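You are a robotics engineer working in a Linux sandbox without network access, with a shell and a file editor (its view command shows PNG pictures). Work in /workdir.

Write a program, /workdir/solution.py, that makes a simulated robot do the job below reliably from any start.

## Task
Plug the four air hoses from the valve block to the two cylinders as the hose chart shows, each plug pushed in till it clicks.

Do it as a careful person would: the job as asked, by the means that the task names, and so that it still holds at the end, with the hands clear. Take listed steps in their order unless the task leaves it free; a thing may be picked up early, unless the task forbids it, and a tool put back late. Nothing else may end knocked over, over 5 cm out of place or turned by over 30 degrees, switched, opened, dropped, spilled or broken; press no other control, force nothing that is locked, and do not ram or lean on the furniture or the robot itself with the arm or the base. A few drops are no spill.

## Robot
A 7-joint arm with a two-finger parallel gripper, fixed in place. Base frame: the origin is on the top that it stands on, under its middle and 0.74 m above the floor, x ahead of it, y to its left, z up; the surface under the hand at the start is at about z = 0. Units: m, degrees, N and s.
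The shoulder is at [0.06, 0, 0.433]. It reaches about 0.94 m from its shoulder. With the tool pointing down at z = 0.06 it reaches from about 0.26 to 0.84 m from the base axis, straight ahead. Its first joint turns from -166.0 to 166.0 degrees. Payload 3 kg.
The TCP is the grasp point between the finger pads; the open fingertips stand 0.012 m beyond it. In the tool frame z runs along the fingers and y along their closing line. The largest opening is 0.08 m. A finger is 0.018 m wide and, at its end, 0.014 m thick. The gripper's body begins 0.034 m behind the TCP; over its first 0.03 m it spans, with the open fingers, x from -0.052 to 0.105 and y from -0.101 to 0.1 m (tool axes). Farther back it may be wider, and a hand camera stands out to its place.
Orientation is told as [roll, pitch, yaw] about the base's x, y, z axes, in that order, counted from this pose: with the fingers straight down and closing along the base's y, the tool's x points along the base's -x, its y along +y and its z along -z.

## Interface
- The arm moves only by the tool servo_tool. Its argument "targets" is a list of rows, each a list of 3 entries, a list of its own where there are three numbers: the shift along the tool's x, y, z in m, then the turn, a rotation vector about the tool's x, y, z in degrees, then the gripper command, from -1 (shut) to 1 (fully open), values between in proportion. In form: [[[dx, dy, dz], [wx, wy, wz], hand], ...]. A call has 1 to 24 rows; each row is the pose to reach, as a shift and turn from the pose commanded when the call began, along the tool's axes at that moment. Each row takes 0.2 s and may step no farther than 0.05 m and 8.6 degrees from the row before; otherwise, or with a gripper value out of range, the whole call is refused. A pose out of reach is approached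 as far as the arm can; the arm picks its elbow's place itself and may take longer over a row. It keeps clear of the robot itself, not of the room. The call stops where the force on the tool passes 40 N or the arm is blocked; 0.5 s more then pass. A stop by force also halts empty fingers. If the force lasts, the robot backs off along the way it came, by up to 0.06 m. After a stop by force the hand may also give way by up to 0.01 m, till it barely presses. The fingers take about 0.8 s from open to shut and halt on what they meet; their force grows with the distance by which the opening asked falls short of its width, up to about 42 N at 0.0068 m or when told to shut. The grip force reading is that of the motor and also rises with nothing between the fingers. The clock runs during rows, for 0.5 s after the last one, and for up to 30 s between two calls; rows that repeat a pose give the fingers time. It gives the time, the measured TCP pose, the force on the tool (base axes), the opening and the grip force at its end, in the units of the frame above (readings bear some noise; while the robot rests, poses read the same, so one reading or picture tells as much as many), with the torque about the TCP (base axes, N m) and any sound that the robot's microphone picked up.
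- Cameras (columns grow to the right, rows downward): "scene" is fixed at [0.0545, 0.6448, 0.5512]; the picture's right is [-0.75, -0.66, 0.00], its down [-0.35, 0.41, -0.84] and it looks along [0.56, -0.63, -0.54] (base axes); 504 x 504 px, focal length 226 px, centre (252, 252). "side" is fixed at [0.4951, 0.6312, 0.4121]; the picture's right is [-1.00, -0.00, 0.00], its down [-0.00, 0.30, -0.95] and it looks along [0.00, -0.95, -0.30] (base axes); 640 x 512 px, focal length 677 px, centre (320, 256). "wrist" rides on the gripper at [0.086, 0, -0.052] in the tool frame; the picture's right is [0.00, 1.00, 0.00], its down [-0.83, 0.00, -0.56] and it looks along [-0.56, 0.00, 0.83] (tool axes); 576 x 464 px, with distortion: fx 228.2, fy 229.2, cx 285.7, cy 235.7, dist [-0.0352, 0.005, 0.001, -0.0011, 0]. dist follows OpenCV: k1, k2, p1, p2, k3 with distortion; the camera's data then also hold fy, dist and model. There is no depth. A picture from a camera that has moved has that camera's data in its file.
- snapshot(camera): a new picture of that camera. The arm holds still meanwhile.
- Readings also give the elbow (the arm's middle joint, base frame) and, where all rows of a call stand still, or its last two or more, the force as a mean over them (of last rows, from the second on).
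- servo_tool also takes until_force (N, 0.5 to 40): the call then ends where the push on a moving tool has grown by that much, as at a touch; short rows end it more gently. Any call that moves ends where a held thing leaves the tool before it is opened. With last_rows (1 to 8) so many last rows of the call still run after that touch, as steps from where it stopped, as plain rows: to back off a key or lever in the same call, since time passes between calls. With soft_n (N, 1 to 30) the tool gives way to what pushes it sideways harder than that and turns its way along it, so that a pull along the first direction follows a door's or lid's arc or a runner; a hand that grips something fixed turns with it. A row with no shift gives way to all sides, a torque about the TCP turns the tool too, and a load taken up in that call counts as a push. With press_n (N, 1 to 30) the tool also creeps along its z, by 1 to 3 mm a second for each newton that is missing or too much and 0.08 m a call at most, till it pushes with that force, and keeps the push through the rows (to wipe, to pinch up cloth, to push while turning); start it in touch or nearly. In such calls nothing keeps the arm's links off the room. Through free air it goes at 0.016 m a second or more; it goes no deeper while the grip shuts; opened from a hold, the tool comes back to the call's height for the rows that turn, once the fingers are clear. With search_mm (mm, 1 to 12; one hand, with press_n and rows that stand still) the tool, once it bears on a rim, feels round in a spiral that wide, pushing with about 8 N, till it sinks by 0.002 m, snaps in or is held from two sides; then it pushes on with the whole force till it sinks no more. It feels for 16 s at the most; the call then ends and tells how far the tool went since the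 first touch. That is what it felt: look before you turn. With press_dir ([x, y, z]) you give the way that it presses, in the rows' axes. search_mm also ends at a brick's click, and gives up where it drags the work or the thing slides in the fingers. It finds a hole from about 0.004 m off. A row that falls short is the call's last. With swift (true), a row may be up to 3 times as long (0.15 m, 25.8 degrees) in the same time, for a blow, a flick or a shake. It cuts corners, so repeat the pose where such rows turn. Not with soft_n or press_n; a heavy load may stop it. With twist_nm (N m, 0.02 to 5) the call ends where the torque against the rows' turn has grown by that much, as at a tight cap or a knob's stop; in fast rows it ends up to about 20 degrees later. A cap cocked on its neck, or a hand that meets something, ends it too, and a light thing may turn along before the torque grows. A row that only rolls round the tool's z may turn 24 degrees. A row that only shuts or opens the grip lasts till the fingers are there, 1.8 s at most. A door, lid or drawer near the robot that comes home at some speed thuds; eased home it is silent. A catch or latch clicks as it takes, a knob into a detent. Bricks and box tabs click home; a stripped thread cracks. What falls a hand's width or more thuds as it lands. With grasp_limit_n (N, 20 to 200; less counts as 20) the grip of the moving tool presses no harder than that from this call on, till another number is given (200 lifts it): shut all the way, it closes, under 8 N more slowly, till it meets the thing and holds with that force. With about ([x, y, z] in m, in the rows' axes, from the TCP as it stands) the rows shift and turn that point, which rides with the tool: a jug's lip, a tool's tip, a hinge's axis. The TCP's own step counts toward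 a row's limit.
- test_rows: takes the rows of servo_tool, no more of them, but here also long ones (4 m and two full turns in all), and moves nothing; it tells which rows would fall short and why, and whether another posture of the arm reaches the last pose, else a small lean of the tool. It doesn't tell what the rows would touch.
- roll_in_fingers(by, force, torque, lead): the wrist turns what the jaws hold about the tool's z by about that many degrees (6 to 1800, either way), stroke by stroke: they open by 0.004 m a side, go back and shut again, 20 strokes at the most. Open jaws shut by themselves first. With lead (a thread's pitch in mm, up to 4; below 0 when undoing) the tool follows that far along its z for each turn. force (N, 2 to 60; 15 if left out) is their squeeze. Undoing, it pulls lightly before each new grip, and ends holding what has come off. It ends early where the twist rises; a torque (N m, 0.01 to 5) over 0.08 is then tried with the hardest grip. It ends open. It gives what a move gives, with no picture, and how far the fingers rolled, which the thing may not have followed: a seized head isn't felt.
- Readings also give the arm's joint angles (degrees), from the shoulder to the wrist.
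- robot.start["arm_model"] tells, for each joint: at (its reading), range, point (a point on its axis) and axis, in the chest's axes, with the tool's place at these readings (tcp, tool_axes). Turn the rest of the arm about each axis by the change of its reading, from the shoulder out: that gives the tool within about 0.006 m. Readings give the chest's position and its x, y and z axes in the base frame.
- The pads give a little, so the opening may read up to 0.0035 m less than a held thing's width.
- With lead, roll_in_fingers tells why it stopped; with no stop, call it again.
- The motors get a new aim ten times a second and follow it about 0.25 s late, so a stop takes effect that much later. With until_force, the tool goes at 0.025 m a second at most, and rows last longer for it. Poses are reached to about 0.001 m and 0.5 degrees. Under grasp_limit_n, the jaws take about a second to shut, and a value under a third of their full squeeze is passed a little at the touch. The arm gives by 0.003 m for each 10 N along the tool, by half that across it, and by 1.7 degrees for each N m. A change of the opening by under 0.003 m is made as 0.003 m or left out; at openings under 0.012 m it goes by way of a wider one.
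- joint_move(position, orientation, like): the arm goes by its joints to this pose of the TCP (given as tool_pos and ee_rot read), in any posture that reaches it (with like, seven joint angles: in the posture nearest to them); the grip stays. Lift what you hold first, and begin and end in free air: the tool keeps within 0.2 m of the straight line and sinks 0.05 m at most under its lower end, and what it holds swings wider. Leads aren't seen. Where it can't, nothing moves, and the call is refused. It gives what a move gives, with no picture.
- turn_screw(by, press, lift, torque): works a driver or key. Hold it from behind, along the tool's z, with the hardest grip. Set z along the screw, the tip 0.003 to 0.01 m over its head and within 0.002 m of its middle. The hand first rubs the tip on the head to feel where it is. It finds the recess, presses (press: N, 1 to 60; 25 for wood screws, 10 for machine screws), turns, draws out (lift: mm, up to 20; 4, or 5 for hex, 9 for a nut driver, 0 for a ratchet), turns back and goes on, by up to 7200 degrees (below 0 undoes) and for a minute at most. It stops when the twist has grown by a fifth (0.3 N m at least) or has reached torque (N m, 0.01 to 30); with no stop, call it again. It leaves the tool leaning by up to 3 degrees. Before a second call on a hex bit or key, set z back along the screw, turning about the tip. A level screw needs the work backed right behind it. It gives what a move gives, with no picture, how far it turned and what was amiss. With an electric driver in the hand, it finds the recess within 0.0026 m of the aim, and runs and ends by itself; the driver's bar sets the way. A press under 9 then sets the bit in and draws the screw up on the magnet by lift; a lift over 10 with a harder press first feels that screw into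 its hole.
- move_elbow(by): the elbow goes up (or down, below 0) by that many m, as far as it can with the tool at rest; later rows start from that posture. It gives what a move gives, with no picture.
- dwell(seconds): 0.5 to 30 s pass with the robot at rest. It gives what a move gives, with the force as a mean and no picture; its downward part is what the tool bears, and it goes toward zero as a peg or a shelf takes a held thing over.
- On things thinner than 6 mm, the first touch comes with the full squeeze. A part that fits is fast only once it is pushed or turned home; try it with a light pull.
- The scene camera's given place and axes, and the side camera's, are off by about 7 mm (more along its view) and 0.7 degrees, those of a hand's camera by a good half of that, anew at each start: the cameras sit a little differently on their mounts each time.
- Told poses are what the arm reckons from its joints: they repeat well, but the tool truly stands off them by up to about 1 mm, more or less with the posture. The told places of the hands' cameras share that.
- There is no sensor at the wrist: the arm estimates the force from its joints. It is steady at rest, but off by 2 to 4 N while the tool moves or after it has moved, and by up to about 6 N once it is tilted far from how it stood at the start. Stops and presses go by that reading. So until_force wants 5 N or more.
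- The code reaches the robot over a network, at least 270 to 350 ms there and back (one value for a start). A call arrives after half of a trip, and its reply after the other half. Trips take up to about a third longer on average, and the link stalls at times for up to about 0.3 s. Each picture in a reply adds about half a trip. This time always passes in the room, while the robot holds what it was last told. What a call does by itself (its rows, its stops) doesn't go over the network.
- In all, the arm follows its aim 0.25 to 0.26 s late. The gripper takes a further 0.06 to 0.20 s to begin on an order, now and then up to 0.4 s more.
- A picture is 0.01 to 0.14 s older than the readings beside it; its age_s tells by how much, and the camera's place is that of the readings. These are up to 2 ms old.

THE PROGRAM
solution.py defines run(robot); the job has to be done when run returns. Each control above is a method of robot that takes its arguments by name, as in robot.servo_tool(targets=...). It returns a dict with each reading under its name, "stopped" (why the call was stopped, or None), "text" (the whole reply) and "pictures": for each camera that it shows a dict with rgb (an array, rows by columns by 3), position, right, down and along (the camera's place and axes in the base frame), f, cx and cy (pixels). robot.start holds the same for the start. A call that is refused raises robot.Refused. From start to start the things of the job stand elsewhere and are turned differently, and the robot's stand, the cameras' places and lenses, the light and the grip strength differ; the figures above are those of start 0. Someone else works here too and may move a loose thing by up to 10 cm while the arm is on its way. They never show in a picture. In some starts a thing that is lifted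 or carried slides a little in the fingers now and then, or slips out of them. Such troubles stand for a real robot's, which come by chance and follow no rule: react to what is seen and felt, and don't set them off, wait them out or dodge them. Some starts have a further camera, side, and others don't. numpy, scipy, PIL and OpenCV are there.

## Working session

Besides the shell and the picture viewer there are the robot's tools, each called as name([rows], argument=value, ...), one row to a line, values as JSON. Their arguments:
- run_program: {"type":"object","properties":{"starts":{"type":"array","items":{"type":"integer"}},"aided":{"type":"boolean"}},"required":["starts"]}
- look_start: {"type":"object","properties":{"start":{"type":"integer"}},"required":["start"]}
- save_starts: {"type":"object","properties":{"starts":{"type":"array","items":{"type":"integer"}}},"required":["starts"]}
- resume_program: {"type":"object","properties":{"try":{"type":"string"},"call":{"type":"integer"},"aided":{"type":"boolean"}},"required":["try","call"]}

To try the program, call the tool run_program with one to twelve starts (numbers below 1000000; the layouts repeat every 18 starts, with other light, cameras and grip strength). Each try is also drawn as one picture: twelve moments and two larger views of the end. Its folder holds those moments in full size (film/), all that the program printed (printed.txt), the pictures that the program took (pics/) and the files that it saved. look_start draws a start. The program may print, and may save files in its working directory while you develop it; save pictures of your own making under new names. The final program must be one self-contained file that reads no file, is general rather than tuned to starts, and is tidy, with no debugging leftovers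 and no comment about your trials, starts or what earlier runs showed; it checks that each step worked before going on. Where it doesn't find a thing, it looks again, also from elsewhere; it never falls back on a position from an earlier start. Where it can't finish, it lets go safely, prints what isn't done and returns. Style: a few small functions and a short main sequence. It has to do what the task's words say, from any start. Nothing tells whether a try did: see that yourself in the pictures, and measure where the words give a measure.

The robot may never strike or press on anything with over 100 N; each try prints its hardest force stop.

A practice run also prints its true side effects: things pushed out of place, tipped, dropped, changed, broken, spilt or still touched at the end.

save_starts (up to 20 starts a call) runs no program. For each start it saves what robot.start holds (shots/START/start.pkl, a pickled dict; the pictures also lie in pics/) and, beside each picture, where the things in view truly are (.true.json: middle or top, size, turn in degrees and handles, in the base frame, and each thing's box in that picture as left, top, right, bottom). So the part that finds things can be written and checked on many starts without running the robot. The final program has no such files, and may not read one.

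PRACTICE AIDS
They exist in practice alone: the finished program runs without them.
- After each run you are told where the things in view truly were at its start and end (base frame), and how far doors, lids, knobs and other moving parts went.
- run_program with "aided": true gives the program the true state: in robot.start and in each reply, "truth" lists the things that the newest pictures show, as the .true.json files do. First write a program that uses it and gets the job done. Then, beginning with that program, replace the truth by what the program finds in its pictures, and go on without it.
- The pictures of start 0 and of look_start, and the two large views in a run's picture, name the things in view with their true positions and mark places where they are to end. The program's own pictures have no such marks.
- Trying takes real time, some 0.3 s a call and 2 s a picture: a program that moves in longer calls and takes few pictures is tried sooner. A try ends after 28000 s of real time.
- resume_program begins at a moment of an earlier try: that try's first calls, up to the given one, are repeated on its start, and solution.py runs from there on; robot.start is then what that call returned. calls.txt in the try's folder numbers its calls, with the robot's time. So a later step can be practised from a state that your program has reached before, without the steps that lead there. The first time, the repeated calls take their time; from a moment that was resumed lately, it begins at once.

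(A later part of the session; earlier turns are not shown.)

```bash
cd /workdir && cat src/f_plan.py
```

```text
# ---------------------------------------------------------------- ways to take hold

@dataclass(frozen=True)
class Grasp:
    kind: str          # by the sleeve's "sides", by the plug's "ends", or by the "hose" behind it
    turn: float        # the hand's heading less the plug's
    lean: float
    along: float       # the TCP lies this far ahead of the sleeve's middle,
    above: float       # this far above it
    back: float        # and this far back against the hand's heading
    opening: float
    widths: tuple      # between which the jaws stop on a good hold
    squeeze: float

    def hand(self, plugs, tilt=0):
        """The hand's poses for plugs at these poses."""
        heading = plugs[..., 3] + self.turn
        place = plug_points(plugs, self.along) + self.above * toward(heading + 90, 90 - tilt) - self.back * toward(heading)
        lean = np.clip(self.lean + plugs[..., 4] * np.cos(np.radians(self.turn)), 0, 35)
        return np.concatenate([place, vector(heading, lean, tilt)], axis=-1)

    def footprint(self, plugs):
        """The places on the bench that have to be free of other things."""
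        if self.kind == "ends":
            return plug_points(plugs, np.arange(-0.03, 0.036, 0.005))
        half = self.opening / 2 + 0.013
        along, across = np.meshgrid([-0.008, 0, 0.008], np.linspace(-half, half, 11))
        return plug_points(plugs, self.along + along.ravel(), across.ravel())


FORWARD = Grasp("sides", 0, 15, 0, 0.0072, 0.002, 0.026, (0.013, 0.02), 200)
BY_ENDS = Grasp("ends", 90, 30, 0.0035, 0.0143, 0.0083, 0.046, (0.026, 0.034), 20)
BY_HOSE = Grasp("hose", 0, 5, 0, 0.0098, 0, 0.02, (0.002, 0.009), 20)
INSERTION_GRASPS = [FORWARD, replace(FORWARD, lean=30, above=0.0082, back=0.0047)]
MOVING_GRASPS = (INSERTION_GRASPS + [replace(FORWARD, turn=turn) for turn in (180, -180)]
                 + [replace(BY_ENDS, turn=turn) for turn in (90, -90)]
                 + [replace(BY_ENDS, turn=turn, lean=35, above=0.0118, back=0.0119) for turn in (90, -90)])
NO = 100.0  # the cost of what can't be done; 1 is about as bad as one more step
FIXTURES = [(-0.0345, 0, 0.036, 0.35, 0.015), (-0.03, 0, 0.031, 0.325, BLOCK_TOP),
            (-0.032, 0, 0.018, 0.08, SOLENOID_TOP), (-0.585, 0, 0.5, 0.5, 0.3)]  # the rail and what is behind it


def hand_outline(hands, opening):
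    """Points on the low edges of the hand at these poses."""
    half, sides = opening / 2, (-1, 1)
    fingers = [(x, side * (half + y), z) for x, side in product((-0.009, 0.009), sides)
               for y, z in ((0, 0.012), (0.014, 0.012), (0.018, -0.005), (0.026, -0.02))]
    body = [(side * x, y, z) for side, y in product(sides, np.linspace(-0.1, 0.1, 11))
            for x, z in ((0.02, -0.034), (0.032, -0.055))]
    boxes = [(x, y, z) for y in (-0.02, 0, 0.02)
             for x, z in ((-0.052, -0.042), (0.066, -0.048), (0.09, -0.031), (0.105, -0.05))]
    return hands[..., None, :3] + np.array(fingers + body + boxes) @ hand_axes(hands)


def clearance(points, boxes):
    """How far sets of points stay from upright boxes, each given by its middle, its half sides and its top."""
    x, y, z = np.moveaxis(np.float32(points), -1, 0)
    return np.min([np.maximum(np.maximum(abs(x - mid_x) - depth, abs(y - mid_y) - width), z - top).min(axis=-1)
                   for mid_x, mid_y, depth, width, top in boxes], axis=0)


def plug_boxes(sockets):
    return [(0.025, SOCKET_Y[socket], 0.025, 0.009, SOCKET_Z + 0.009) for socket in sockets]


def awkwardness(arm, hands, opening, seated):
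    """The cost of hand poses that are hard to reach or close to the rail, the seated plugs or the robot's stand."""
    strain, points = arm.strain(hands), hand_outline(hands, opening)
    gap = np.minimum(clearance(points, FIXTURES + plug_boxes(seated)), clearance(arm.frame.outer(points), [STAND]))
    return NO * ((strain > 1) | (gap < 0.0015)) + 0.6 * strain ** 2 + 0.3 * ramp(gap, 0.008, 0.002)


def hand_at_socket(arm, grasp, socket, seated):
    """The hand's pose with the plug home, tilted about the plug as far as the reach or the room asks for."""
    tilts = np.arange(-24, 25, 6)
    hands = grasp.hand(np.tile(seated_pose(socket), (len(tilts), 1)), tilts)
    return hands[np.argmin(awkwardness(arm, hands, grasp.opening, seated) + abs(tilts) / 150)]


# ---------------------------------------------------------------- how hoses behave

def from_loop(points, hose):
    """How far the points lie outside the loop that the hose makes once it is plugged in."""
    left, right = (SOCKET_Y[plug.socket] for plug in hose.ends)
    return np.hypot(np.maximum(points[..., 0] - 0.125, 0), points[..., 1] - (left + right) / 2) - (right - left) / 2


def dragged(poses, x, y, heading, pull):
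    """The poses of plugs that are pulled to new places, which lays them flat and turns them to the heading."""
    flat = vector(SLEEVE_RADIUS, nearest_turn(heading, poses[..., 3]), 0)
    rest = poses[..., 2:] + ramp(pull, 0, 0.06)[..., None] * (flat - poses[..., 2:])
    return np.concatenate([vector(x, y, 0)[..., :2], rest], axis=-1)


def towed(plug, places):
    """Where a plug ends up when the hose's other plug is laid at the places."""
    away = (plug.at(0) - places[..., :3]) * [1, 1, 0]
    pull = np.maximum(length(away) - HOSE_SPAN, 0)
    x, y, _ = (plug.at(0) - unit(away) * pull[..., None]).T
    return dragged(plug.pose, x, y, heading_of(away), pull)


def slid(poses, side, socket):
    """Where plugs on a side (-1 is left) are pulled or pushed to when the hose's other plug goes into the socket."""
    x, y = poses[..., 0], side * (poses[..., 1] - SOCKET_Y[socket])
    nearest, farthest = (np.sqrt(np.maximum(span ** 2 - (x - SEATED_X) ** 2, 0.01)) for span in (0.29, 0.38))
    pull, push = np.maximum(y - farthest, 0), np.maximum(nearest - y, 0)
    after = dragged(poses, x + (0.16 - x) * np.minimum(3 * pull, 1), SOCKET_Y[socket] + side * (y - pull + push),
                    INWARD - 90 * side, pull)
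    after[..., 3] += side * np.minimum(270 * push, 35)
    return after


# ---------------------------------------------------------------- choosing the next step

@dataclass
class Step:
    cost: float
    plug: Plug = None        # None where nothing is to be done yet
    grasp: Grasp = None
    held: np.ndarray = None  # the pose of what the fingers close on: the plug, or a place on its hose
    goal: np.ndarray = None  # where that is to be laid down; None to plug it in


class Planner:
    """Chooses the order of the hoses, and moves plugs so that each can be taken from behind in its turn.

    Costs have a column for each pose and a row for each stage. A stage is a set of hoses that have been
    plugged in meanwhile, with their loops in the way; stage 0 is now.
    """
    MOVE, STUCK = 1.2, 6.0
    STAGES = [set(colours) for count in range(len(COLOURS)) for colours in combinations(COLOURS, count)]
    PLACES = np.array(list(product(np.arange(0.09, 0.28, 0.015), np.arange(-0.3, 0.41, 0.02), [SLEEVE_RADIUS])))

    def __init__(self, arm, scene, history):
        self.arm, self.scene, self.history = arm, scene, history
        self.hoses = {colour: hose for colour, hose in scene.hoses.items() if hose.loose}
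        self.waiting = {colour: self.hose_trouble({plug: plug.pose[None] for plug in hose.ends})[:, 0]
                        for colour, hose in self.hoses.items()}
        self.ways = {plug: self.ways_to_move(plug) for hose in self.hoses.values() for plug in hose.loose}

    def others(self, plug):
        """The other hoses, each with the stages at which it is a loop."""
        return [(hose, np.array([[colour in stage or not hose.loose] for stage in self.STAGES]))
                for colour, hose in self.scene.hoses.items() if colour != plug.colour]

    def tries(self, plug, grasp, poses):
        return sum(length(poses[:, :2] - step.held[:2]) < 0.02 for step in self.history
                   if step.plug.socket == plug.socket and step.grasp.kind == grasp.kind)

    def hold_cost(self, plug, grasp, poses):
        """For the hand to get at the plug or its hose; from inside a far loop, the hose would be threaded through."""
        def crowding(room):
            return 2 * (room.min(axis=1) < 0.001) + 3 * (room < 0.006).mean(axis=1)

        hands, feet = grasp.hand(poses), grasp.footprint(poses)
        cost = np.tile(awkwardness(self.arm, hands, grasp.opening, self.scene.seated) + grasp.lean / 100
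                       + NO * (abs(poses[:, 4]) > (45 if grasp.kind == "sides" else 20))
                       + 0.45 * self.tries(plug, grasp, poses), (len(self.STAGES), 1))
        for hose, looped in self.others(plug):
            now = later = crowding(hose.room[cells(feet)])
            if hose.loose:
                gap = clearance(hand_outline(hands, grasp.opening), plug_boxes(end.socket for end in hose.ends))
                later = crowding(abs(from_loop(feet, hose)) - 0.012) + NO * (gap < 0.0015)
            fenced = (from_loop(poses, hose) < 0.01) & (from_loop(seated_pose(plug.socket), hose) > 0.05)
            cost += np.where(looped, later + 2 * fenced, now)
        return cost

    def trouble(self, plug, poses):
        """What a plug costs: little if it can be taken to go in, else a move, unless it is stuck."""
        costs = [self.hold_cost(plug, grasp, poses) for grasp in MOVING_GRASPS]
        direct = np.min(costs[:len(INSERTION_GRASPS)], axis=0) + 1.5 * (abs(poses[:, 4]) > 20)
        unseen = (plug.match == 0) & (length(poses[:, :2] - plug.pose[:2]) < 0.06)
        return np.minimum(np.minimum(direct, self.MOVE + np.min(costs, axis=0)) + NO * unseen, self.STUCK)

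    def aftermath(self, first, poses):
        """What the hose's other plug, now at the poses, will cost once the first is plugged in."""
        second = self.hoses[first.colour].other(first)
        return np.zeros((1, 1)) if second.home else self.trouble(second, slid(poses, second.side, first.socket))

    def hose_trouble(self, poses):
        """What a hose costs with each of its plugs at the poses given for it, beginning with the better one."""
        return np.min([self.trouble(first, poses[first]) + self.aftermath(first, poses[second])
                       for first, second in permutations(poses) if not first.home], axis=0)

    def disturbance(self, plug, places, trailing):
        """For taking a plug across other hoses to the places, and laying its hose over them or by their plugs."""
        hose_line = np.linspace(trailing[:, :3], places, 50, axis=1)
        swept = np.concatenate([np.linspace(plug.at(0), places, 30, axis=1)[:, 2:], hose_line[:, 20:]], axis=1)
        cost = np.zeros((len(self.STAGES), 1))
        for hose, looped in self.others(plug):
            on_top = hose.ends[0].colour in self.hoses[plug.colour].under
            weight = np.where(looped | on_top, 2.5, 0.1) if hose.loose else 0.7
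            cost = cost + weight * (hose.room[cells(swept)].min(axis=1) < 0.006) + 0.4 * on_top
            for near in hose.loose:
                beside = length(hose_line[..., :2] - near.pose[:2]).min(axis=1)
                cost = cost + np.where(looped, 0.8, 0.4) * ramp(beside, 0.04, 0.02)
        return cost

    def resting_places(self, plug):
        """Poses where the plug could be laid, the cost of each with the trouble left, and of the way there."""
        other, edge = self.hoses[plug.colour].other(plug), self.scene.edge
        places = self.PLACES[(plug.side * (self.PLACES[:, 1] - other.pose[1]) > 0.1)
                             & (length(self.PLACES - plug.at(0)) > 0.025)]
        trailing = np.tile(other.pose, (len(places), 1)) if other.home else towed(other, places)
        chord = (places - trailing[:, :3]) * [1, 1, 0]
        if other.home:
            heading = INWARD - plug.side * np.full(len(places), 95)
            cost = NO * (length(chord) > 0.37) + 8 * np.maximum(0.3 - length(chord), 0)
        else:
            heading = nearest_turn(heading_of(chord), plug.pose[3])
            cost = 8 * (HOSE_SPAN - length(chord))
        poses = np.column_stack([places, heading, 0 * heading])
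        cost += 1 + 1.5 * length(places - plug.at(0))
        cost += 4 * ramp(plug_points(poses, [-0.04, 0.03])[..., 0].max(axis=1), edge - 0.05, edge) ** 2
        cost += ramp(clearance(hand_outline(FORWARD.hand(poses), FORWARD.opening), FIXTURES), 0.02, 0) / 2
        return poses, cost + self.hose_trouble({plug: poses, other: trailing}), self.disturbance(plug, places, trailing)

    def holds(self, plug):
        """The ways to take hold of a plug or its hose: the grasp, the held thing's pose and the plug's lead on that."""
        if plug.match:
            yield from ((grasp, plug.pose, 0) for grasp in MOVING_GRASPS)
        line = self.hoses[plug.colour].line[::-plug.side]
        for k, turn in product(range(8, min(len(line) - 30, 80), 6), (0, 180, -180)):
            heading = nearest_turn(heading_of(line[k - 5] - line[k + 5]), plug.pose[3])
            yield replace(BY_HOSE, turn=turn), np.array([*line[k, :2], 0.003, heading, 0]), 0.02 + 1.1 * CELL * k

    def ways_to_move(self, plug):
        """For the best holds: the grasp, the held pose, the goals, and their costs if it is done now or in its turn."""
        poses, costs, disturbance = self.resting_places(plug)
        holds = [(self.hold_cost(plug, grasp, held[None]) + (lead > 0) + 8 * lead, grasp, held, lead)
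                 for grasp, held, lead in self.holds(plug)]
        fatigue = sum(0.05 + 0.2 * (step.plug.colour == plug.colour) for step in self.history if step.goal is not None)
        ways = []
        for cost, grasp, held, lead in sorted(holds, key=lambda hold: hold[0][0, 0])[:6]:
            goals = np.column_stack([plug_points(poses, -lead), poses[:, 3:]])
            goals[:, 2] = 0.003 if lead else SLEEVE_RADIUS
            total = costs + self.hold_cost(plug, grasp, goals)[0] / 3 + fatigue
            ways.append((grasp, held, goals, total + cost[0] + disturbance, total + cost + 1))
        return ways

    def insertions(self, plug):
        pose, seated = plug.pose[None], self.scene.seated
        after = self.aftermath(plug, self.hoses[plug.colour].other(plug).pose[None])
        for grasp in INSERTION_GRASPS if plug.match else ():
            cost = self.hold_cost(plug, grasp, pose) + after + 0.5 * self.tries(plug, grasp, pose)
            at_socket = awkwardness(self.arm, hand_at_socket(self.arm, grasp, plug.socket, seated), grasp.opening, seated)
            yield Step(cost[0, 0] + at_socket + 1.5 * (abs(plug.pose[4]) > 20), plug, grasp, plug.pose)

    def options(self, colour, stage):
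        """What can be done now about a hose whose turn comes at the stage."""
        yield Step(min(self.waiting[colour][stage], 9) if stage else NO / 4)
        for plug in self.hoses[colour].loose:
            yield from () if stage else self.insertions(plug)
            for grasp, held, goals, now, in_turn in self.ways[plug]:
                yield Step(now[stage].min(), plug, grasp, held, goals[now[stage].argmin()])
                yield Step(in_turn[stage].min() if stage else NO)

    def plan(self, order):
        """The cost of an order and a step for each hose. A begun hose comes first, then upper and nearer ones."""
        cost, steps = 0, []
        for k, colour in enumerate(order):
            hose = self.hoses[colour]
            steps.append(min(self.options(colour, self.STAGES.index(set(order[:k]))), key=lambda step: step.cost))
            cost += steps[-1].cost + 2.5 * len(hose.under & set(order[k:]))
            cost += k * (8 * (len(hose.loose) == 1) - 2 * hose.line[:, 0].mean())
        return cost, steps

    def next_step(self):
        """The first move of the best plan, or else its first insertion; None if nothing can be done."""
        _, steps = min(map(self.plan, permutations(self.hoses)), key=lambda plan: plan[0])
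        return min((step for step in steps if step.plug), key=lambda step: step.goal is None, default=None)
```

```bash
cd /workdir && cat src/g_act.py; cat dbg.py; cat dv.py; cat show.py; cat ev.sh; cat build.py
```

```text
# ---------------------------------------------------------------- handling a plug

CARRY_Z = 0.078


def look_closely(arm, step):
    """Where the thing to be held truly lies, seen from two sides; None if it is no longer there."""
    colour, hand = step.plug.colour, step.grasp.hand(step.held)
    over = shifted(hand, *(0.1 * UP - (0.09 - 0.0012 * hand[4]) * toward(hand[3])))
    views = [arm.look_from(shifted(over, *(side * toward(step.held[3] + 90)))) for side in (0.035, -0.035)]
    if step.grasp.kind == "hose":
        return fit_hose(views, colour, step.held)
    plug = fit_plug(views, colour, step.held[:3])
    plug.pose[3] = nearest_turn(plug.pose[3], step.held[3])
    same = length(plug.at(0) - step.held[:3]) < 0.015 and abs(plug.pose[3] - step.held[3]) < 20
    return plug.pose if plug.match > 0.45 and same else None


def fit_hose(views, colour, pose):
    """The piece of hose near the pose; None if there is none."""
    def score(moves):
        poses = np.column_stack([plug_points(pose, 0, moves[:, 0]) + moves[:, 1:2] * UP, pose[3:] + moves[:, 2:]])
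        points = plug_points(poses, *(a.ravel() for a in np.meshgrid([-0.008, 0, 0.008], [-0.005, -0.002, 0.002, 0.005])))
        return np.mean([view.sample([colour], points)[0] @ np.repeat([-1, 1, 1, -1], 3) / 6 for view in views], axis=0)

    moves = np.array(list(product(np.arange(-0.02, 0.02, 0.001), np.arange(0, 0.03, 0.002), (-15, 0, 15), [0])))
    move, match = climb(score, moves[np.argmax(score(moves) - 5 * abs(moves[:, 0]))], (0.001, 0.001, 5, 0))
    z = pose[2] + (move[1] if move[1] > 0.002 else 0)
    return np.array([*plug_points(pose, 0, move[0])[:2], z, pose[3] + move[2], 0]) if match > 0.4 else None


def holding(arm, grasp):
    return grasp.widths[0] < arm.width < grasp.widths[1]


def lower(arm, pose, leeway=0.003):
    """Comes down on the pose from above; False if something is in the way."""
    if not arm.follow(shifted(pose, z=0.02), hold=1):
        return False
    arm.resync()
    return arm.follow(pose, step=0.004, until_force=10) or arm.tcp[2] < pose[2] + leeway


def let_go(arm, opening):
    arm.grip(opening)
    arm.follow(shifted(arm.aim, *(0.06 * toward(arm.aim[3] + 90, 90 - arm.aim[5]))), step=0.02)


def take(arm, grasp, held, leeway):
    """Closes the fingers on the thing at the pose held; False, with the hand clear again, if they miss."""
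    hand = grasp.hand(held)
    arm.opening = grasp.opening
    if arm.follow(shifted(hand, z=0.08)) and lower(arm, hand, leeway):
        arm.grip(0, grasp_limit_n=grasp.squeeze)
        if holding(arm, grasp):
            return True
    let_go(arm, grasp.opening)
    return False


def carry(arm, grasp, *stations):
    """Lifts what is held and takes it through the stations; False if it is lost or caught."""
    height = max(stations[0][2], arm.aim[2] + 0.01)
    return (arm.follow(shifted(arm.aim, z=height - arm.aim[2]), step=0.02)
            and arm.follow(*stations, step=0.025) and holding(arm, grasp))


def lay_down(arm, grasp, goal, *by_way_of):
    """Lays what is held at the pose goal; False if it is lost, or caught and set down on the way."""
    hand = grasp.hand(goal)
    height = 0.045 if grasp.kind == "hose" else CARRY_Z
    arrived = holding(arm, grasp) and carry(arm, grasp, *by_way_of, shifted(hand, z=height - hand[2]))
    if arm.width > 0.002:
        lower(arm, shifted(arm.aim, z=hand[2] + 0.001 - arm.aim[2]))
    let_go(arm, grasp.opening)
    return arrived


def way_round(start, front, plug, scene):
    """Stations to the pose front, outside the loops in between so that the plug's hose doesn't hook them."""
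    other = scene.hoses[plug.colour].other(plug)
    low, high = sorted((start[1], front[1]))
    between = any(low - 0.02 < SOCKET_Y[socket] < high + 0.02 for socket in scene.seated - {other.socket})
    stations = np.linspace(start, front, 5)[1:]
    stations[:, 0], stations[:, 2] = 0.25 if between else np.maximum(stations[:, 0], 0.13), CARRY_Z
    if other.home:
        leash = np.sqrt(np.maximum(0.34 ** 2 - (stations[:, 1] - other.pose[1]) ** 2, 0))
        stations[:, 0] = np.minimum(stations[:, 0], np.maximum(leash, start[0]))
    return [*stations, shifted(front, x=0.044, z=CARRY_Z - front[2])]


def push_home(arm, front):
    """Feels for the socket from the pose front and pushes till the plug clicks."""
    for rise in (0, 0.007, -0.007):
        arm.follow(shifted(front, x=0.01, z=rise), step=0.02, hold=1)
        arm.resync()
        if not holding(arm, FORWARD):
            return False
        arm.follow(shifted(front, z=rise), step=0.005)
        arm.follow(arm.aim, hold=2, press_n=30, search_mm=8, press_dir=(arm.tool @ toward(INWARD)).tolist())
        if "snap" in str(arm.reply.get("heard")):
            return True
    arm.follow(shifted(front, x=0.04), step=0.02)
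    return False


def plug_in(arm, step, held, scene):
    """Takes the plug in the fingers to its socket and clicks it home; if that fails, it is laid back."""
    plug, grasp = step.plug, replace(step.grasp, above=arm.tcp[2] - held[2])
    front = shifted(hand_at_socket(arm, grasp, plug.socket, scene.seated), x=0.0173)
    in_socket, stations = length(held[:3] - seated_pose(plug.socket)[:3]) < 0.02, way_round(arm.aim, front, plug, scene)
    arrived = in_socket or carry(arm, grasp, *stations)
    if arrived and push_home(arm, front):
        let_go(arm, grasp.opening)
        return True
    back = np.array([0.16, held[1], SLEEVE_RADIUS, INWARD, 0]) if in_socket else held
    lay_down(arm, grasp, back, *(stations[::-1] if arrived else ()))
    return False


# ---------------------------------------------------------------- the job

MOST_STEPS = 50
LOOKOUTS = np.array([(0.45, 0, 0.46, 180, 25, 0), (0.4, -0.25, 0.46, 150, 25, 0),
                     (0.4, 0.25, 0.46, 210, 25, 0), (0.4, 0, 0.55, 300, 30, 0)])
SURVEYS = [[(0.19, -0.14, 0.25, INWARD, 18, 0), (0.24, 0.01, 0.25, INWARD, 18, 0), (0.19, 0.19, 0.23, INWARD, 18, 15)],
           [(0.3, -0.2, 0.22, INWARD + 30, 25, 0), (0.16, -0.05, 0.2, INWARD, 25, 0), (0.3, 0.25, 0.2, INWARD - 30, 25, 0)]]


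def find_rail(arm):
    """Sets the arm's frame on the rail's sockets and calibrates the camera's mount."""
    for lookout in LOOKOUTS:
        arm.adopt(Frame(arm.frame.inner(np.zeros(3)), -arm.frame.facing))
        arm.travel(lookout)
        view = arm.look()
        rail, match = search_rail(view)
        if match < 0.7:
            continue
        arm.adopt(facing_the_hoses(view, rail))
        above = arm.look_from((0.2, 0, 0.33, INWARD, 30, 0))
        close = [arm.look_from((0.14, y, 0.12, INWARD, 62, 0)) for y in (-0.15, 0, 0.15)]
        turned = [arm.look_from((0.17, y, 0.2, INWARD + turn, 30, 0)) for y, turn in ((0.1, -60), (0, 0), (-0.1, 60))]
        arm.mount = calibrate([above] + close + turned)
        move, match = fit_sockets(close)
        if match > 0.22:
            arm.adopt(Frame(vector(*move[:2], 0), move[2]))
            return
    raise Trouble("the sockets weren't found")


def find_wiring(arm):
    for x, y, z in ((0.2, 0, 0.3), (0.1, 0, 0.22), (0.12, 0.15, 0.25), (0.12, -0.12, 0.25), (0.3, 0, 0.35)):
        wiring = read_chart(arm.look_from((x, y, z, INWARD, 72, 0)))
        if wiring:
            return wiring
    raise Trouble("the hose chart couldn't be read")


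def survey(arm, wiring, clicked, thorough):
    """The scene on the bench, looked at again from elsewhere if a plug is missing in it or more care is called for."""
    views = []
    for stations in SURVEYS:
        for pose in stations[::1 if arm.tcp[1] < 0 else -1]:
            views.append(arm.look_from(pose))
            arm.unwind()
        scene = Scene(views, wiring, clicked)
        if not thorough and scene.seated == clicked and sum(plug.match > 0 for plug in scene.plugs) == len(wiring):
            break
    return scene


def carry_out(arm, step, scene):
    """Does one step and ends with the hand empty; False if it didn't work."""
    held = look_closely(arm, step)
    if held is None or not take(arm, step.grasp, held, 0.003 if step.goal is None else 0.006):
        return False
    return plug_in(arm, step, held, scene) if step.goal is None else lay_down(arm, step.grasp, step.goal)


def plug_hoses(arm, wiring, seated):
    """Looks, chooses a step and does it, till every plug has clicked and is seen in its socket."""
    history, idle, worked = [], 0, True
    while True:
        scene = survey(arm, wiring, seated, not worked)
        seated &= scene.seated
        if len(seated) == len(wiring):
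            return
        if idle == 3 or len(history) == MOST_STEPS:
            raise Trouble("the remaining plugs couldn't be brought to their sockets")
        step = Planner(arm, scene, history).next_step()
        idle, worked = (0, carry_out(arm, step, scene)) if step else (idle + 1, False)
        history += [step] if step else []
        if worked and step.goal is None:
            seated.add(step.plug.socket)


def run(robot):
    arm, seated = Arm(robot), set()
    try:
        find_rail(arm)
        wiring = find_wiring(arm)
        plug_hoses(arm, wiring, seated)
        print("All four hoses are plugged in.")
    except (Trouble, robot.Refused) as trouble:
        print(f"Not done: {trouble}. Empty sockets, from the left:", [k + 1 for k in range(8) if k not in seated])
        let_go(arm, max(arm.opening, FORWARD.opening))
# ---- development only
import sys as _sys, pickle as _pickle, time as _time, traceback as _tb
_sys.path.insert(0, '/workdir')
import dv as _dv
_log = open('log.txt', 'w', buffering=1)
_S = {'n': 0, 'pics': 0, 'calls': 0, 'T': {}}
def _p(*a): print(*a, file=_log)
def _pp(*a): _p('#!', *a)
_mm = _dv.mm
def _wrap(obj, name, before=None, after=None):
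    isdict = isinstance(obj, dict); f = obj[name] if isdict else getattr(obj, name)
    def g(*a, **k):
        if before: before(*a, **k)
        r = f(*a, **k)
        if after: after(r, *a, **k)
        return r
    if isdict: obj[name] = g
    else: setattr(obj, name, g)
def _after_follow(ok, arm, *st, **k):
    r = arm.reply; want = st[-1]
    _p('  t%.0f' % r['time'], _mm(want), 'e', np.round((arm.tcp - want[:3]) * 1e3, 1), 'F', np.round(arm.frame.axes @ r['wrist_force'], 0), 'w%.1f' % (r['width'] * 1e3),
       'q', [round(a) for a in r['joint angles']], 's%.1f' % arm.strain(want), {a: b for a, b in k.items() if a not in ('step', 'hold', 'press_dir')} or '', (r['stopped'] or '')[:60], r.get('heard') or '')
    if 'press_n' in k: _p('## press', np.round((arm.tcp - want[:3]) * 1e3, 1), r.get('heard'), 'w%.1f' % (r['width'] * 1e3), str(r['stopped'])[17:70])
    if r['stopped'] and 'press_n' not in k: _pp('    STOP', _mm(want), np.round(arm.tcp * 1e3), r['stopped'][8:60])
    if r.get('heard') and 'press_n' not in k: _pp('    HEARD', r['heard'], _mm(want))
_wrap(Arm, 'follow', after=_after_follow)
class _Rob:
    def __init__(s, r): s._r = r; s.start = r.start; s.Refused = r.Refused
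    def __getattr__(s, n):
        def f(**k):
            q = getattr(s._r, n)(**k); _S['calls'] += 1
            if n == 'snapshot':
                _S['pics'] += 1; _S['T'] = q.get('truth', [])
            return q
        return f
def _after_look(v, arm):
    v.k = _S['pics']; v.T = _S['T']; _p('  pic', v.k, 'call', _S['calls'])
_wrap(Arm, 'look', after=_after_look)
def _truth_near(arm, colour, pose):
    T = [q for c, q in _dv.true_plugs(_S['T'], arm.frame) if c == colour]
    if not T or pose is None: return ''
    q = min(T, key=lambda q: length(q[:3] - pose[:3])); e = pose - q
    return 'err al %.1f ac %.1f z %.1f h %.0f p %.0f' % (e[:3] @ toward(q[3]) * 1e3, e[:3] @ toward(q[3] + 90) * 1e3, e[2] * 1e3, nearest_turn(e[3], 0), e[4])
def _after_scene(r, scene, views, *a):
    scene.views = views
_wrap(Scene, '__init__', after=_after_scene)
def _after_next(step, pl):
    sc = pl.scene; _S['n'] += 1
    order = min(permutations(pl.hoses), key=lambda o: pl.plan(o)[0]); costs = ' '.join(c[0] + '%.1f' % s.cost + '*' * (s.goal is not None) for c, s in zip(order, pl.plan(order)[1]))
    im = _dv.draw(sc.views, sc, step, '%d ' % _S['n'] + costs); cv2.imwrite('step%02d.png' % _S['n'], im[..., ::-1])
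    _pickle.dump(dict(frame=(pl.arm.frame.origin, pl.arm.frame.facing), mount=pl.arm.mount, pics=[v.k for v in sc.views], clicked=sc.seated, history=[(h.plug.socket, h.grasp.kind, h.held) for h in pl.history]), open('step%02d.pkl' % _S['n'], 'wb'))
    st = ' '.join(p.colour[0] + ('H' if p.home else '?' if not p.match else 'R' if pl.trouble(p, p.pose[None])[0, 0] < 1.2 else 'S' if pl.trouble(p, p.pose[None])[0, 0] > 2.9 else 'm') for p in sc.plugs)
    _pp('%d t%.0f call %d' % (_S['n'], pl.arm.reply['time'], _S['calls']), st, step and '| %s%d %s %d %s -> %s' % (step.plug.colour[0], step.plug.socket, step.grasp.kind + str(step.grasp.lean), step.grasp.turn, _mm(step.held), 'IN' if step.goal is None else _mm(step.goal)))
_wrap(Planner, 'next_step', after=_after_next)
_wrap(Arm, 'unwind', before=lambda arm: _S.update(q=arm.reply['joint angles']), after=lambda r, arm: abs(_S['q'][2]) > 40 and _p('## unwind', np.round(_S['q']), np.round(arm.reply['joint angles']), arm.reply['time'], arm.reply['stopped']))
_G = globals()
_wrap(_G, 'look_closely', after=lambda r, arm, step, *a: _pp('    close: none') if r is None else _p('## close', _mm(r), _truth_near(arm, step.plug.colour, r)))
_wrap(_G, 'take', after=lambda r, arm, *a: r or _pp('    take failed'))
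_wrap(_G, 'carry', after=lambda r, arm, *a: r or _pp('    carry failed w %.1f' % (arm.width * 1e3)))
_wrap(_G, 'push_home', after=lambda r, arm, *a: r or _pp('    push failed'))
_wrap(_G, 'fit_sockets', after=lambda r, *a: _p('## sockets', r))
_wrap(_G, 'calibrate', after=lambda r, *a: _p('## mount', np.round(r * 1e3, 1)))
MOST_STEPS = 24
_t0 = _time.time()
def _before_follow(arm, *st, **k):
    if 'press_n' in k: arm.look(); _p('## inhand pic', _S['pics'], _truth_near(arm, _S['plug'].colour, seated_pose(_S['plug'].socket) + [0.0173, 0, 0, 0, 0]))
_wrap(Arm, 'follow', before=_before_follow)
_wrap(_G, 'carry_out', before=lambda arm, step, sc: _S.update(plug=step.plug))
_run = run
def run(robot):
    try: _run(_Rob(robot))
    except Exception: _pp(_tb.format_exc()); print(_tb.format_exc())
    try:
        sc = _S.get('last')
        if sc: cv2.imwrite('step99.png', _dv.draw(sc.views, sc, None, 'end')[..., ::-1])
    except Exception: pass
    _pp('steps', _S['n'], 'calls', _S['calls'], 'real %.0f s' % (_time.time() - _t0)); print('steps', _S['n'])
_wrap(Scene, '__init__', after=lambda r, scene, *a: _S.update(last=scene))
from sv import *
import pickle
P=prog
cal=pickle.load(open('/workdir/cal.pkl','rb'))
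BASE=P.Frame(np.zeros(3),0.)
def rail(s): return P.Frame(cal[s][1],cal[s][2])
def mkview(p,frame,mount,opening=0.08):
    if isinstance(p,str): p=loadpic(p)
    tool=(Rc(p).T@CAM).T;tcp=p['position']-np.array([0.0863,0,-0.0515])@tool
    return P.View(p,frame,mount,frame.inner(tcp),tool@frame.axes.T,opening)
def views(s,ks=None,frame=None): return [mkview(p,frame or rail(s),cal[s][0]) for k,p in enumerate(pics(s)) if ks is None or k in ks]
def rgbat(v,X): return cv2.remap(v.rgb*v.free[...,None],v.project(X),None,cv2.INTER_CUBIC)
def true_plugs(T,frame):
    o=[]
    for t in T:
        if t['name'].endswith('hose plug'):
            col=t['name'].split()[0];hs=[h for h in T if h['name']==col+' air hose']
            c=np.array(t['centre'])
            if not hs: continue
            e=min((np.array(k) for k in hs[0]['corners']),key=lambda k:np.linalg.norm(k-c));d=P.unit(c-e)
            d2=d@frame.axes.T
            o.append((col,np.array([*frame.inner(c-0.007*d),P.heading_of(d2),np.degrees(np.arcsin(d2[2]))])))
    return o
def mm(p): return '[%6.1f %6.1f %5.1f %4.0f %3.0f]'%(*(p[:3]*1000),p[3],p[4])
RGB={'red':(255,60,60),'yellow':(255,255,0),'blue':(80,140,255),'green':(0,255,0)}
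def topview(V):
    X=P.BENCH+0.006*P.UP
    L=np.array([rgbat(v,X) for v in V]);st=np.array([P.unit(v.place-P.BENCH)[...,2]*(v.sample(['seen'],X)[0]>0.99) for v in V])
    return np.take_along_axis(L,st.argmax(0)[None,...,None],0)[0]
def px(p,k=1.5): return tuple(int(round(a)) for a in (((p[1]-P.BENCH[0,0,1])/P.CELL+0.5)*k-0.5,((p[0]-P.BENCH[0,0,0])/P.CELL+0.5)*k-0.5))
def draw(V,scene,step,text=''):
    im=cv2.resize(topview(V),None,fx=1.5,fy=1.5,interpolation=cv2.INTER_CUBIC)
    for c,h in scene.hoses.items():
        for p in h.line[::6]: cv2.circle(im,px(p),0,(255,255,255),-1)
        for p in h.ends: cv2.arrowedLine(im,px(p.at(0)),px(p.at(0.035)),(255,255,255) if p.match else (255,0,255),1,tipLength=0.3)
    if step:
        for pose,col in ((step.held,(0,255,255)),(step.goal,(255,0,255))):
            if pose is None: continue
            h=step.grasp.hand(pose);A=P.hand_axes(h)
            cv2.line(im,px(h[:3]-0.1*A[1]-0.034*A[2]),px(h[:3]+0.1*A[1]-0.034*A[2]),col,1);cv2.line(im,px(h[:3]),px(h[:3]+0.07*A[0]),col,1)
            if pose is step.goal: cv2.arrowedLine(im,px(pose),px(P.plug_points(pose,0.035)),RGB[step.plug.colour],2,tipLength=0.3)
        text+=' | %s%d %s %s'%(step.plug.colour[0],step.plug.socket,step.grasp.kind,'IN' if step.goal is None else '')
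    text+=' '+' '.join(c[0]+'<'+''.join(k[0] for k in h.under) for c,h in scene.hoses.items() if h.under)
    cv2.putText(im,text,(60,345),0,0.6,(255,255,255),2)
    return im[20:352,55:695]
WIRING=['red','blue','red','yellow','blue','green','yellow','green']
def fakearm(frame):
    a=P.Arm.__new__(P.Arm);a.frame=frame;return a
def rundir(r): return glob.glob('/workdir/runs/%s'%r)[0]
def runpic(r,k): return sorted(glob.glob(rundir(r)+'/pics/*_wrist.png'))[k]
def loadstep(r,n):
    d=pickle.load(open(rundir(r)+'/step%02d.pkl'%n,'rb'));f=P.Frame(*d['frame'])
    return [mkview(runpic(r,k),f,d['mount']) for k in d['pics']],fakearm(f),d
import sys,glob
from dev import *
fs=[]
for a in sys.argv[1:]:
    r,_,st=a.partition(':');d=glob.glob('/workdir/runs/%s'%r)[0];all_=sorted(glob.glob(d+'/step*.png'))
    if not st: fs+=all_;continue
    for part in st.split(','):
        lo,_,hi=part.partition('-');fs+=[f for f in all_ if int(lo)<=int(f[-6:-4])<=int(hi or lo)]
sheet([cv2.imread(f)[...,::-1] for f in fs[:24]],3,'/workdir/v/a.png',0.75 if len(fs)>12 else 0.9)
grep '^#!' runs/$1/log.txt | sed -e 's/^#! //' -e 's/\.[0-9]\b//g' -e 's/  */ /g' -e 's/\[ /[/g' -e 's/ t[0-9]* call / c/' | cut -c1-${2:-130}
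import glob,sys
src=''.join(open(f).read() for f in sorted(glob.glob('/workdir/src/*.py')))
open('/workdir/prog.py','w').write(src)
if len(sys.argv)>1: open('/workdir/solution.py','w').write(src+''.join('\n\n'+open(f).read() for f in sys.argv[1:] if f!='-'))
```

```bash
cd /workdir && bash ev.sh 013_start18005 150; cat t18.py; cat t20.py; cat sv.py; cat dev.py | head -60
```

```text
1 c25 rm rS ym yS bR bR gS gm | g7 ends35 90 [17 79 8 93 0] -> [240 380 8 73 0]
2 c45 rm rS ym ym bR bR gS gR | g5 hose5 0 [110 92 3 235 0] -> [164 -137 3 262 0]
3 c65 rm rS ym ym bR bR gR gm | g5 sides30 0 [79 -125 8 148 0] -> IN
 STOP [83 -127 78 150 30] [83. -127. 78.] in row 4: the held thing left the tool; the commande
 carry failed w 0
4 c88 rS rS yR yR bR bS gR gS | g5 sides15 0 [67 -134 14 165 1] -> IN
5 c114 rm rS yS yR bR bS gH gm | g7 ends30 90 [169 185 9 97 -2] -> [195 320 8 85 0]
 take failed
6 c136 rm rS yR yR bR bS gH gS | g7 hose5 180 [126 166 3 0 0] -> [249 116 3 85 0]
 close: none
7 c152 rm rS yR yS bR bS gH gS | g7 ends30 90 [159 184 8 111 -3] -> [255 260 8 85 0]
 take failed
8 c174 rm rS yR yR bR bS gH gS | g7 ends30 90 [160 183 8 110 -2] -> [195 320 8 85 0]
 take failed
9 c196 rm rS yS yR bR bS gH gS | g7 hose5 0 [194 112 3 112 0] -> [248 143 3 85 0]
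10 c216 rm rS yS yS bR bS gH gm | g7 sides15 0 [209 204 9 124 0] -> IN
 STOP [210 203 78 128 15] [210. 204. 78.] in row 4: the held thing left the tool; the commande
 carry failed w 0
11 c239 rm rS yR yS bR bS gH gS | g7 sides15 0 [209 210 11 123 6] -> IN
 push failed
12 c280 rm rS yR ym bR bS gH gS | g7 sides15 0 [209 209 9 126 6] -> IN
 push failed
13 c321 rm rS yR yR bR bS gH gm | g7 sides15 0 [211 209 9 126 4] -> IN
 push failed
14 c362 rm rS yR yR bR bS gH gm | g7 sides15 0 [217 208 6 123 0] -> IN
15 c384 rm rS yS yR bR bS gH gH | r0 ends30 -90 [36 -123 8 256 0] -> [240 -240 8 288 0]
16 c404 rR rS yS yR bR bS gH gH | r0 sides15 0 [238 -238 8 289 0] -> IN
17 c426 rH rS yS yR bR bS gH gH | r2 hose5 0 [140 0 3 90 0] -> [166 -195 3 85 0]
18 c446 rH rm yS yR bR bS gH gH | r2 ends30 90 [138 -46 11 144 2] -> [210 -40 8 85 0]
19 c466 rH rR yS yR bm bS gH gH | r2 sides15 0 [210 -37 8 105 0] -> IN
20 c488 rH rH yR yS bR bS gH gH | y3 sides15 0 [111 -173 8 258 0] -> IN
21 c510 rH rH yH yS bR bS gH gH | b1 sides15 0 [253 -94 8 273 0] -> IN
22 c532 rH rH yH ym bH bR gH gH | b4 sides30 0 [149 224 8 97 0] -> IN
23 c554 rH rH yH yS bH bH gH gH None
24 c566 rH rH yH yS bH bH gH gH None
25 c578 rH rH yH yS bH bH gH gH None
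steps 25 calls 592 real 1682 s
from dv import *
# room cross-talk: distance from each plug/hose line to the other colours' masks where truth says they are far apart
for s in sorted(RUNS):
    V=views(s,(2,8,9));sc=P.Scene(V,WIRING,set());out=[]
    for c,h in sc.hoses.items():
        m=(h.room==0);pts=P.BENCH[m];line=np.vstack([h.line]+[p.at(np.arange(-0.03,0.035,0.005)) for p in h.ends])
        d=np.array([P.length(line[:,:2]-q[:2]).min() for q in pts]);far=pts[(d>0.012)&(pts[:,0]<0.29)]
        out.append('%s %.2f %d%s'%(c[0],min(p.match for p in h.ends),len(far),np.round(far[:,:2].mean(0),2) if len(far) else ''))
    print(s,*out,sep=' | ')
from dv import *
sets=[(str(s),views(s,(2,8,9))) for s in sorted(RUNS)]+[(d[-5:],loadstep(d[5:],1)[0]) for d in sorted(glob.glob('runs/013*'))]
for name,V in sets:
    sc=P.Scene(V,WIRING,set());h=sc.hoses['yellow'];v=V[1]
    im=cv2.GaussianBlur(np.float32(v.rgb),(0,0),0.7)
    def at(X): return cv2.remap(im,v.project(X[None]),None,cv2.INTER_LINEAR)[0]
    def f(c):
        r,g,b=np.median(c,0);return '(%3.0f %3.0f %3.0f) h%.2f s%.2f'%(r,g,b,(g-b)/(r-b),(r-b)/r)
    wood=at(P.vector(np.random.uniform(0.05,0.28,300),np.random.uniform(-0.2,0.2,300),0))
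    if name=='18005': line=P.trace(P.bench_maps(V,0.006)['yellow'],0*P.BENCH[...,0],np.array([0.11,-0.12,0]),np.array([0.16,0.15,0]))
    else: line=h.line
    print(name.ljust(6),'wood',f(wood),'hose',f(at(line[20:-20]+0.005*P.UP)),'sleeve',f(at(np.vstack([p.at([-0.005,0,0.005])+0.006*P.UP for p in h.ends[1:]]))),'m',np.round([p.match for p in h.ends],2))
from dev import *
import prog, re
RUNS={int(d.split('start')[1]):d for d in glob.glob('runs/008_*')+glob.glob('runs/009_*')}
def pics(s): return [loadpic(f) for f in sorted(glob.glob(RUNS[s]+'/pics/*wrist.png'))]
def truth(s):
    T={}
    for f in glob.glob(f'shots/{s}/pics/*.true.json'):
        j=json.load(open(f))
        for t in (j if isinstance(j,list) else j.get('things',j)): T[(t['name'],tuple(t.get('centre',t.get('top',()))))]=t
    return list(T.values())
import pickle, json, numpy as np, cv2, glob, os
def load(i): return pickle.load(open(f'/workdir/shots/{i}/start.pkl','rb'))
def loadpic(path):
    p=json.load(open(path[:-4]+'.json'))
    for k in ('position','right','down','along'): p[k]=np.array(p[k])
    p['rgb']=cv2.imread(path)[:,:,::-1].copy()
    return p
def KD(p):
    return np.array([[p['f'],0,p['cx']],[0,p.get('fy',p['f']),p['cy']],[0,0,1.]]), np.array(p.get('dist',[0,0,0,0,0]),float)
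def Rc(p): return np.array([p['right'],p['down'],p['along']],float)
def rays(p,uv):
    K,D=KD(p)
    n=cv2.undistortPoints(np.array(uv,float).reshape(-1,1,2),K,D).reshape(-1,2)
    d=np.c_[n,np.ones(len(n))]@Rc(p)
    return d/np.linalg.norm(d,axis=1)[:,None]
def onz(p,uv,z=0):
    d=rays(p,uv); t=(z-p['position'][2])/d[:,2]
    return p['position']+d*t[:,None]
def proj(p,X):
    K,D=KD(p)
    c=(np.array(X,float).reshape(-1,3)-p['position'])@Rc(p).T
    return cv2.projectPoints(c,np.zeros(3),np.zeros(3),K,D)[0].reshape(-1,2)
def tri(ps,uvs):
    A=np.zeros((3,3));b=np.zeros(3)
    for p,uv in zip(ps,uvs):
        d=rays(p,[uv])[0];M=np.eye(3)-np.outer(d,d);A+=M;b+=M@p['position']
    return np.linalg.solve(A,b)
def sheet(ims,cols,path,scale=1):
    ims=[cv2.resize(np.ascontiguousarray(i),None,fx=scale,fy=scale,interpolation=cv2.INTER_CUBIC if scale>1 else cv2.INTER_AREA) for i in ims]
    h=max(i.shape[0] for i in ims);w=max(i.shape[1] for i in ims)
    rows=(len(ims)+cols-1)//cols
    o=np.zeros((rows*h,cols*w,3),np.uint8)
    for k,i in enumerate(ims):
        if i.ndim==2: i=np.dstack([i]*3)
        o[k//cols*h:k//cols*h+i.shape[0],k%cols*w:k%cols*w+i.shape[1]]=i
    cv2.imwrite(path,o[:,:,::-1])
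CAM=np.array([[0,1,0],[-0.8267,0,-0.5626],[-0.5626,0,0.8267]])
def view(p,opening=0.08,mount=np.zeros(6)):
    import prog
    if isinstance(p,str): p=loadpic(p)
    tool=Rc(p).T@CAM;tcp=p['position']-tool@[0.0863,0,-0.0515]
    return prog.View(p,tcp,tool,opening,mount)
def drawrail(v,r,im):
    for name,w,m in __import__('prog').rail_marks():
        for x,y in v.project(r.to_base(*np.array(m).T)): cv2.circle(im,(int(round(x)),int(round(y))),1,{'steel':(0,255,255),'black':(255,0,255),'wood':(255,255,255)}[name],-1)
```

```bash
cd /workdir && python3 show.py 013_start18005:1-24
```

```text
(no output)
```

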